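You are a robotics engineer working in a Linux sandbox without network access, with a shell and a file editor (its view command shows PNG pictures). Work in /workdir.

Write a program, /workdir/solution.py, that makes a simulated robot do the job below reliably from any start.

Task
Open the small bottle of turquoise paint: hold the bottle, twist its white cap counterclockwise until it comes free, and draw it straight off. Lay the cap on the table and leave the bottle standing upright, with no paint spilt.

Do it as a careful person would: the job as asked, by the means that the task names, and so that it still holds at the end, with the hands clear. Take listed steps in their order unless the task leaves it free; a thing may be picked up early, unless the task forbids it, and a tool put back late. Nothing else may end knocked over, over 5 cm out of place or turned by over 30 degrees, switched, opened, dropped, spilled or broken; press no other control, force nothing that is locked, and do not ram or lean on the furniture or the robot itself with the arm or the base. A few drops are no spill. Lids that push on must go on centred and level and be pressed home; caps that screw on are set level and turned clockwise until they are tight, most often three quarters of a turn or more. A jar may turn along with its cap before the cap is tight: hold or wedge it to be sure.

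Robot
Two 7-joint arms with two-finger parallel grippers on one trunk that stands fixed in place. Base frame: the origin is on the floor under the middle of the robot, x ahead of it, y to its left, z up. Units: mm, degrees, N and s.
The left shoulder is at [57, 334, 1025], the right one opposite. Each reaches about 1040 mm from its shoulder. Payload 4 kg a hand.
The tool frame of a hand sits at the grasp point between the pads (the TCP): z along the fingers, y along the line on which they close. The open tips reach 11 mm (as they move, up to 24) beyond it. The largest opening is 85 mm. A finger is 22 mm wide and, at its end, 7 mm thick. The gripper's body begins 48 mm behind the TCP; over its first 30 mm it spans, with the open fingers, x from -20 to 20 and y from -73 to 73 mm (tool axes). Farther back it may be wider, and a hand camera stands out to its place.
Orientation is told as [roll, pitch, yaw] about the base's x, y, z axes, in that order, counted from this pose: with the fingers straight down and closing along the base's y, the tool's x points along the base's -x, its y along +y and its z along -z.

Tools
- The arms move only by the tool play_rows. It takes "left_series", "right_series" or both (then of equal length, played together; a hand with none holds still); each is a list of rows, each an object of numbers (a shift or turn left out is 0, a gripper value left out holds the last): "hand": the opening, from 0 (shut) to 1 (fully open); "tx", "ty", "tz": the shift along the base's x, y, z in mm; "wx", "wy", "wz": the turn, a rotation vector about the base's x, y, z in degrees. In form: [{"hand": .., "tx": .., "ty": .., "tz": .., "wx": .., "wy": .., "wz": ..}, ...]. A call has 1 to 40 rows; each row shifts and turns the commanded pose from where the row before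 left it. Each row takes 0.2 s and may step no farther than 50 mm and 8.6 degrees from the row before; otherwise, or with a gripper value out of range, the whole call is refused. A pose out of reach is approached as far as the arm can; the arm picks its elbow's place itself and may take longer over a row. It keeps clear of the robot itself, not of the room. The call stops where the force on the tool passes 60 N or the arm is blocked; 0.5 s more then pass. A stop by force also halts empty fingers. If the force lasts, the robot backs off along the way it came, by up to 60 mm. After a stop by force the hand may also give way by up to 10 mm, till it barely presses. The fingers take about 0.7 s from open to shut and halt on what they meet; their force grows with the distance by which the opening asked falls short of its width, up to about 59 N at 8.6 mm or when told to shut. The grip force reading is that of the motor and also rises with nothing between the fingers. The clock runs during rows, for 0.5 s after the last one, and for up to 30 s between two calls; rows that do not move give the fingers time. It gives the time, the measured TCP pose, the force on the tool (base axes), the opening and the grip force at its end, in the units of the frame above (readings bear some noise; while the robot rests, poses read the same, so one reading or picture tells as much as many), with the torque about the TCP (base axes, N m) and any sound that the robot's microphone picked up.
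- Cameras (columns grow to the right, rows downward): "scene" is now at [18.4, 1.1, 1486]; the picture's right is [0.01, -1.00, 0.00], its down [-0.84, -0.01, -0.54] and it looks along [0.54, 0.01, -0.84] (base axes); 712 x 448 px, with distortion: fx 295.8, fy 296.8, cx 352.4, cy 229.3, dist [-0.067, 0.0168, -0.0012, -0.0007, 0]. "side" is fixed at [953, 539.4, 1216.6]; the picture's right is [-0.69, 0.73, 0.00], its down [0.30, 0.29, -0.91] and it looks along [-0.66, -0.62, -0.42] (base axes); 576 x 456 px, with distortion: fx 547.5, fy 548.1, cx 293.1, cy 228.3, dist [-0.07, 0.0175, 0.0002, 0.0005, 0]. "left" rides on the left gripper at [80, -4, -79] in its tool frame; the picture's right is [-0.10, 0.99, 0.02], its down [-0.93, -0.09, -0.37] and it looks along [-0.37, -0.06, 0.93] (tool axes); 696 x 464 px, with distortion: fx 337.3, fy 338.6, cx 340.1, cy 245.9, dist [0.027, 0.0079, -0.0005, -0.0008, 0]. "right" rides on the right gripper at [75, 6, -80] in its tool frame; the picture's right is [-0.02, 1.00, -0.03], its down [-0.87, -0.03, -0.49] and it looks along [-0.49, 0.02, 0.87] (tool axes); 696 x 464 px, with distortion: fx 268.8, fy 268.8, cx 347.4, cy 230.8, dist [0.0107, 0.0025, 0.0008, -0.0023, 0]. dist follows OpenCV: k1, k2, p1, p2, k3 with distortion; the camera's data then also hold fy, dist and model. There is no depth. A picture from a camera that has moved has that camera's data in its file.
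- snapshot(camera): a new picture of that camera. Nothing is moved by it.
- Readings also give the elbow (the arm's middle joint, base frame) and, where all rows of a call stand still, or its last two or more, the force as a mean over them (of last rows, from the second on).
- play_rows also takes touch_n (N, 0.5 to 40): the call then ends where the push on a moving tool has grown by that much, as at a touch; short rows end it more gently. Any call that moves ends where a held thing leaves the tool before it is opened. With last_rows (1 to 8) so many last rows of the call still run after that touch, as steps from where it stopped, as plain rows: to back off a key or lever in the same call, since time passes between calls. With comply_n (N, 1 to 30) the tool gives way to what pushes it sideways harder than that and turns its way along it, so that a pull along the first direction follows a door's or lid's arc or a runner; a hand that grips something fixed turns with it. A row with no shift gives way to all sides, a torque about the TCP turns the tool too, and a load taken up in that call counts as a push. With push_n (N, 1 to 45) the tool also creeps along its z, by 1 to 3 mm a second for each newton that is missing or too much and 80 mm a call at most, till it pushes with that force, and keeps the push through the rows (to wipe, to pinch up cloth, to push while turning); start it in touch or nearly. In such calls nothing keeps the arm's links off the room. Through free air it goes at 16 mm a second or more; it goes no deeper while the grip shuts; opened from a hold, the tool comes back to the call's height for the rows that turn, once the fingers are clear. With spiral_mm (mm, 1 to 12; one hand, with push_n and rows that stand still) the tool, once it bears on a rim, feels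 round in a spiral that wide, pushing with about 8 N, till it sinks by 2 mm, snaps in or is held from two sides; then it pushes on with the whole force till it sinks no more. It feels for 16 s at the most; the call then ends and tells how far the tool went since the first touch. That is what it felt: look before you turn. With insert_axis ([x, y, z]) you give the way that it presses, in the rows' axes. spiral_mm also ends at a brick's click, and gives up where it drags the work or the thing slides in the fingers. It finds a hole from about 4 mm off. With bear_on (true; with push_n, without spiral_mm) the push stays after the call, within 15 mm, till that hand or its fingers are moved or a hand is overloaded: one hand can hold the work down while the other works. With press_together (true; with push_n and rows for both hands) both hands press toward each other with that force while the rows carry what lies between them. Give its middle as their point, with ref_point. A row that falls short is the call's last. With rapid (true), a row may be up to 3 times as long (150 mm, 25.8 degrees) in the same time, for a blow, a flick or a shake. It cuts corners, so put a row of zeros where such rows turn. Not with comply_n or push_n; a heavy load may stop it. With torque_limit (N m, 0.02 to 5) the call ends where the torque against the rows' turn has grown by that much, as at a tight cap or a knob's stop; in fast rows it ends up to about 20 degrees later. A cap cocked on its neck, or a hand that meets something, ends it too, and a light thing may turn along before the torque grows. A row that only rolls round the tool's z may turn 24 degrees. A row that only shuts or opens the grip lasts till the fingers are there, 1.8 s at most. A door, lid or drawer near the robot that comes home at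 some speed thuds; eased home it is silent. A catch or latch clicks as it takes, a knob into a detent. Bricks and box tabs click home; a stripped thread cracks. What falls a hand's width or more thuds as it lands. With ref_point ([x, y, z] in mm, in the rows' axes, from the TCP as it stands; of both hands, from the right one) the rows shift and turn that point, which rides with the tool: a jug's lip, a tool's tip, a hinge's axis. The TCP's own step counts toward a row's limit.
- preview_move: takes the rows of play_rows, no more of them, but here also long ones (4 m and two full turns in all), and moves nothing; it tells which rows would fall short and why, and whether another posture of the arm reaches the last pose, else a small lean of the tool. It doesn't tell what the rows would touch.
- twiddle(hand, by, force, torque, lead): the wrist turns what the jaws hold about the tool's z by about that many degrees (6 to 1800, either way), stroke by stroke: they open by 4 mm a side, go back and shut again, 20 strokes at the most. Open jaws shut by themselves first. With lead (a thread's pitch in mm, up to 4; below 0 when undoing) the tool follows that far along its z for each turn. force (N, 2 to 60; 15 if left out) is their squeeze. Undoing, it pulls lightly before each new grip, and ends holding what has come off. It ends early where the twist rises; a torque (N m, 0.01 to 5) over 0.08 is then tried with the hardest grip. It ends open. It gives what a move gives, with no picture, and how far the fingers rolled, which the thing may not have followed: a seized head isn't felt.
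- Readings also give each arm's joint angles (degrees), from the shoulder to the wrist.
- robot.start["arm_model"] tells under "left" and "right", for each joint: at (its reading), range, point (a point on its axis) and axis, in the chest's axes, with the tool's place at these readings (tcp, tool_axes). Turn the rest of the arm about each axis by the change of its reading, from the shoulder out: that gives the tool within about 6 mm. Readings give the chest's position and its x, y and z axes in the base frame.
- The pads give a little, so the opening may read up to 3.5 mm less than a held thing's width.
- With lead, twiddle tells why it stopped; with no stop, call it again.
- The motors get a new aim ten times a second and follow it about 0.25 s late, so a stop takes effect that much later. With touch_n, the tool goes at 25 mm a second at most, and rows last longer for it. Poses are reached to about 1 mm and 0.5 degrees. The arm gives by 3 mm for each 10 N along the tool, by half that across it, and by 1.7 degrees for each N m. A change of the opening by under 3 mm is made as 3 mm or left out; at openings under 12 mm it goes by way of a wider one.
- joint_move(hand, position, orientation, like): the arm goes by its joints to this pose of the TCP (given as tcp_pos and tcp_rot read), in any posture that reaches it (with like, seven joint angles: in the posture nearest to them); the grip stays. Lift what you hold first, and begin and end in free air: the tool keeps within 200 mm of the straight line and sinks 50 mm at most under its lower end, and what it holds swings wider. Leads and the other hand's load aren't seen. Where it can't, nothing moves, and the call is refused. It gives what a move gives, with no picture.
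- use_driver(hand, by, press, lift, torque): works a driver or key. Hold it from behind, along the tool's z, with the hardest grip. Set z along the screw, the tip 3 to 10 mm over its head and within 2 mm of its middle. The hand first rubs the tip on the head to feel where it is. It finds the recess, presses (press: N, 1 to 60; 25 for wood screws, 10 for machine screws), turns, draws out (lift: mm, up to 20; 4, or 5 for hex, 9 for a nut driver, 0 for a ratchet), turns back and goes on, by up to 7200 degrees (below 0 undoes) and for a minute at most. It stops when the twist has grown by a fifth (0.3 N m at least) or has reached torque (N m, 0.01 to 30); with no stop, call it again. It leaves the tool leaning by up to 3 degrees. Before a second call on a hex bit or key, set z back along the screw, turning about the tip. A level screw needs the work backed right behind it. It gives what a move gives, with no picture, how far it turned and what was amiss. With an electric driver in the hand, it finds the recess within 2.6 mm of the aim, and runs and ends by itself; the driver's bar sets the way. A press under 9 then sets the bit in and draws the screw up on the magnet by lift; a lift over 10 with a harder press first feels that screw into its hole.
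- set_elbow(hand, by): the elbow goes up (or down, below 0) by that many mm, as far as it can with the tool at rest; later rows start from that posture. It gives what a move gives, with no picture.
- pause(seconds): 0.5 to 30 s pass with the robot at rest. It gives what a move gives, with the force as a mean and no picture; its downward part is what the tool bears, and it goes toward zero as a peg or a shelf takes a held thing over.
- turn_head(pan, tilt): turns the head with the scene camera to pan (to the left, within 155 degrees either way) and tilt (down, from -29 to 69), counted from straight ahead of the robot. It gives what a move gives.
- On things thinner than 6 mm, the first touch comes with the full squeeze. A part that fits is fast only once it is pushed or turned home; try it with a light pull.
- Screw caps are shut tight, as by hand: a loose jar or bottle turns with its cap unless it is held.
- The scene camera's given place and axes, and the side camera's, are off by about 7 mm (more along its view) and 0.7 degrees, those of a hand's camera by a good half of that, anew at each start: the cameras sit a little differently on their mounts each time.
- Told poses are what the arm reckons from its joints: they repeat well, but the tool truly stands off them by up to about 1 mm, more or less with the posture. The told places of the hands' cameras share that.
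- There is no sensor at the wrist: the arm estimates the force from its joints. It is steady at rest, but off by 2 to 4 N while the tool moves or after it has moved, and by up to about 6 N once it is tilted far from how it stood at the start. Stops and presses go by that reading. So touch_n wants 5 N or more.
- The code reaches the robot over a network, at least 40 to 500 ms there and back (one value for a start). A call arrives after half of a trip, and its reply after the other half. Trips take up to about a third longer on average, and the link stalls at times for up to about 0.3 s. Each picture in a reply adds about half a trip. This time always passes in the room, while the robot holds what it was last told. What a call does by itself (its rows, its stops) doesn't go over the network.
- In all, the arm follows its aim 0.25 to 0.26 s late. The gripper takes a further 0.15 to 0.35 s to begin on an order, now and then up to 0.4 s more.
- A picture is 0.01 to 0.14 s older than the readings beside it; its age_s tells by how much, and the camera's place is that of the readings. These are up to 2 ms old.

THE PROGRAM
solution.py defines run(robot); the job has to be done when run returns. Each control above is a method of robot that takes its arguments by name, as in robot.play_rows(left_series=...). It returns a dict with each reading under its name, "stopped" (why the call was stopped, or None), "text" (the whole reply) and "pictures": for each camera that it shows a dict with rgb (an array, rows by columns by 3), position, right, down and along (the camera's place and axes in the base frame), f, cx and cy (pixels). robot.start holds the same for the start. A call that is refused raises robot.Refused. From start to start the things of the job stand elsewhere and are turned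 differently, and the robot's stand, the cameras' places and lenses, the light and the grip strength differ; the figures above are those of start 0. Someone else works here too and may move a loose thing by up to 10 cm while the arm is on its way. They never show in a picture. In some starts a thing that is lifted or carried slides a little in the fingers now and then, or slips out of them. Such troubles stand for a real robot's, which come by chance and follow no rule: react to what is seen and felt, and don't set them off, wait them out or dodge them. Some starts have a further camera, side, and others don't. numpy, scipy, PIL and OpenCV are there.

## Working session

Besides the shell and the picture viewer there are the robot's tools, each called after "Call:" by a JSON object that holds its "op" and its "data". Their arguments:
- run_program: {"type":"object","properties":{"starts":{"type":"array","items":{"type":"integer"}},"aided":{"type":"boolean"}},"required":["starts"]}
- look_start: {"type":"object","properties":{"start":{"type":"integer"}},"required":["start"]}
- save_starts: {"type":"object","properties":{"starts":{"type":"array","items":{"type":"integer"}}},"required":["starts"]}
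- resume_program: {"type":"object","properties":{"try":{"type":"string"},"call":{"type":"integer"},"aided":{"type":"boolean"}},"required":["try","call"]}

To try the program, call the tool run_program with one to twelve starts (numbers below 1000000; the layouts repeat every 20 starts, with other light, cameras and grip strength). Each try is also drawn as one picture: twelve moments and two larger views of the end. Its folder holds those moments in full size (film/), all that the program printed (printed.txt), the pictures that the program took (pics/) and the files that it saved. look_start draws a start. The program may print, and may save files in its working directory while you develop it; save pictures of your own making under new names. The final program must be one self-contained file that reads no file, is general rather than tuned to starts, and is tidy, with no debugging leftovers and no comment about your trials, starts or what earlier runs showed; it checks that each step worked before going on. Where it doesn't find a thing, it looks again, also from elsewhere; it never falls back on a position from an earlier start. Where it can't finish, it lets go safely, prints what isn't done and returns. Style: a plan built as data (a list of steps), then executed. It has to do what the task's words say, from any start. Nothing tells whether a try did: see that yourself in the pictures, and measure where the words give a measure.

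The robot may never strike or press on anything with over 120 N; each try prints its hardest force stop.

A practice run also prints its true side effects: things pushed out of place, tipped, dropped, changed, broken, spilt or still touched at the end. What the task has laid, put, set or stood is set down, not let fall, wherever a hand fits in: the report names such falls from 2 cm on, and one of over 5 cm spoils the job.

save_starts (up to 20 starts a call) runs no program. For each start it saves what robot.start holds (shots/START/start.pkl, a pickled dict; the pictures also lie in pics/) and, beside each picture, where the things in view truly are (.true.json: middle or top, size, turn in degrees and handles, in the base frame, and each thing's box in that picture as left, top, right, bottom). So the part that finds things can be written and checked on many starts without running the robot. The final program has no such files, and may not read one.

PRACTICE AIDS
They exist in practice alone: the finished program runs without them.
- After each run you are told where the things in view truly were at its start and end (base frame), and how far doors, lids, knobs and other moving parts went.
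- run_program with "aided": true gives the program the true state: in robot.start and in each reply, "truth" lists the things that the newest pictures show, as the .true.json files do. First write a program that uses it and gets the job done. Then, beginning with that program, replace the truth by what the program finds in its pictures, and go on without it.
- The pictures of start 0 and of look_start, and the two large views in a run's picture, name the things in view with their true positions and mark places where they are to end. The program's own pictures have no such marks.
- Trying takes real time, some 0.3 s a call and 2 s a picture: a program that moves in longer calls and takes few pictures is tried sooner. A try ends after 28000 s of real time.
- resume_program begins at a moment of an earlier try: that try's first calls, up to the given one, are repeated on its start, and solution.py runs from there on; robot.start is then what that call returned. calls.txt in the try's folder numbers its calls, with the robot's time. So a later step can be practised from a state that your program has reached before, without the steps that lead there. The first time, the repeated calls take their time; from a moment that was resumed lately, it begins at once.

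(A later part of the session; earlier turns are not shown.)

View /workdir/dev/ends_026.png

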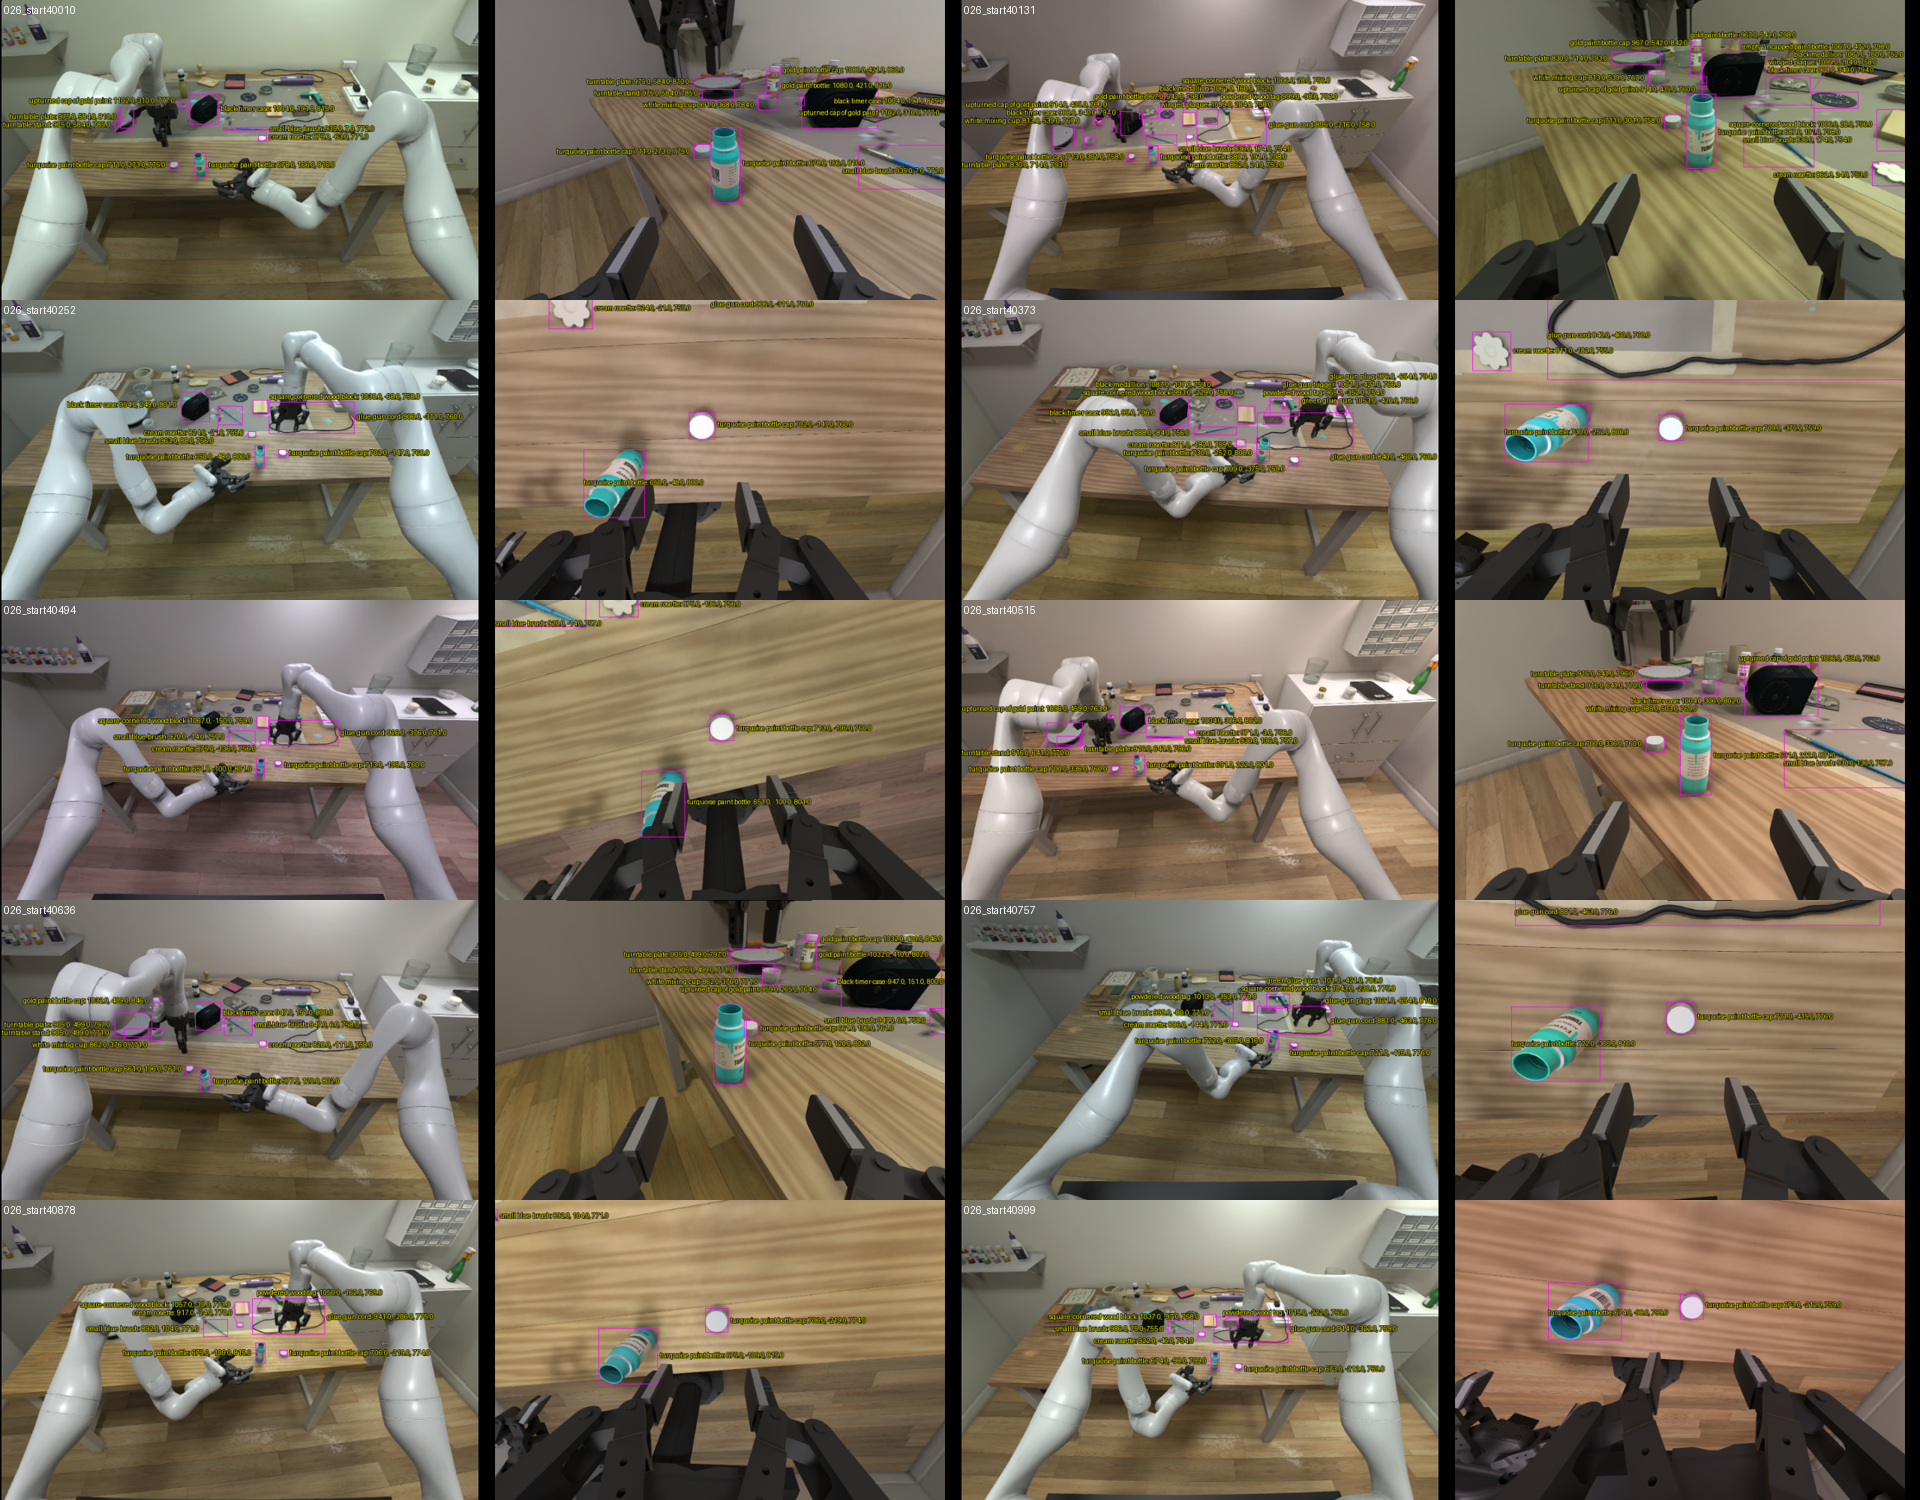

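View /workdir/dev/ends_027.png

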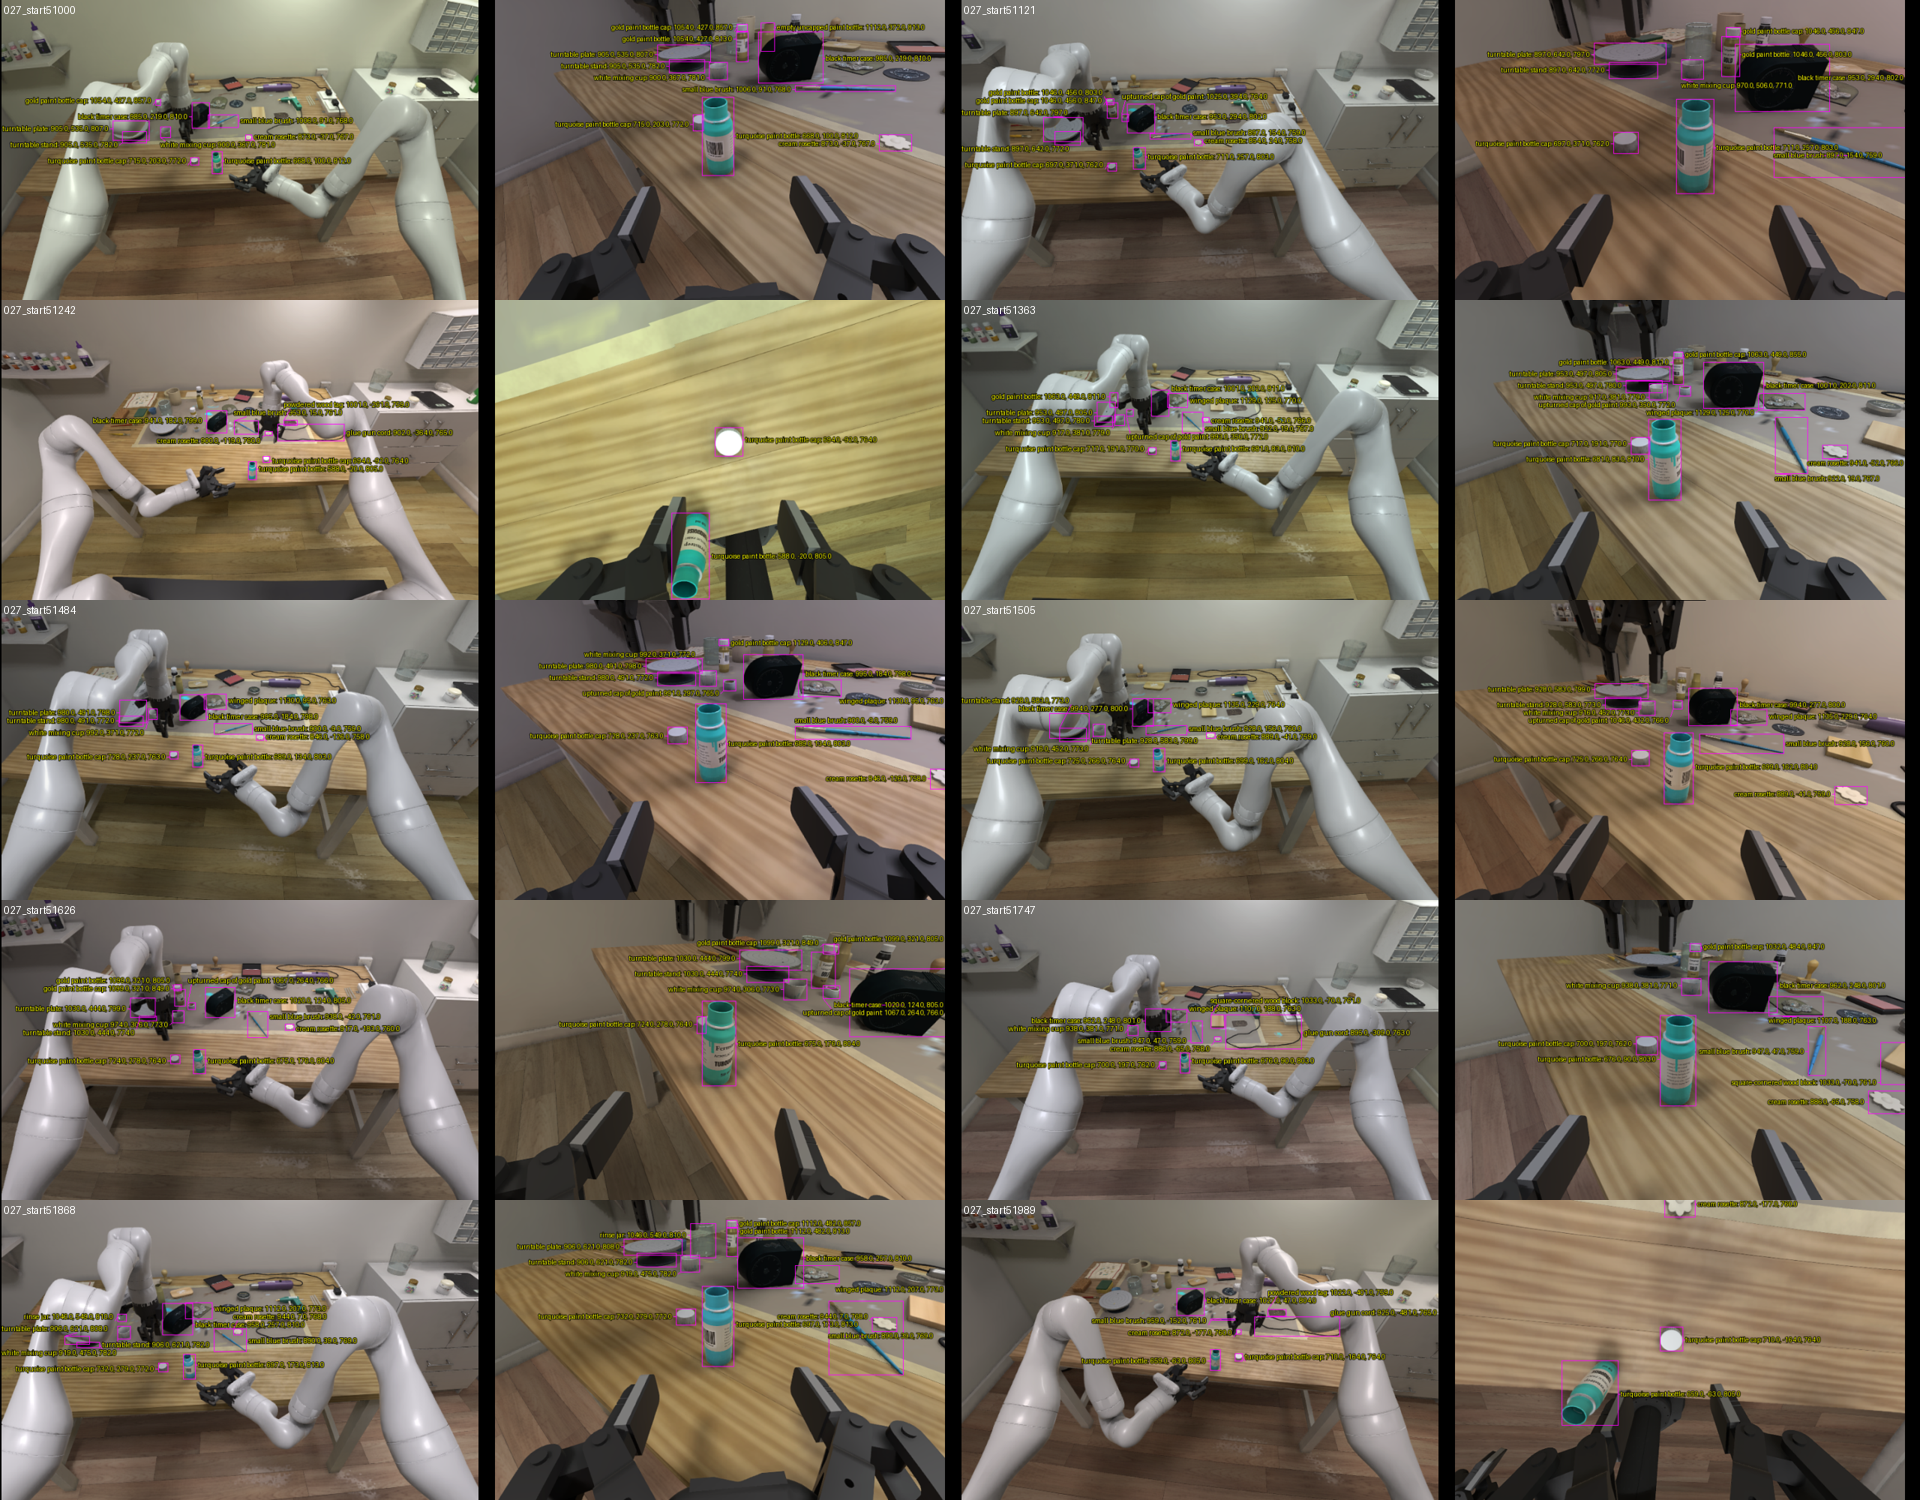

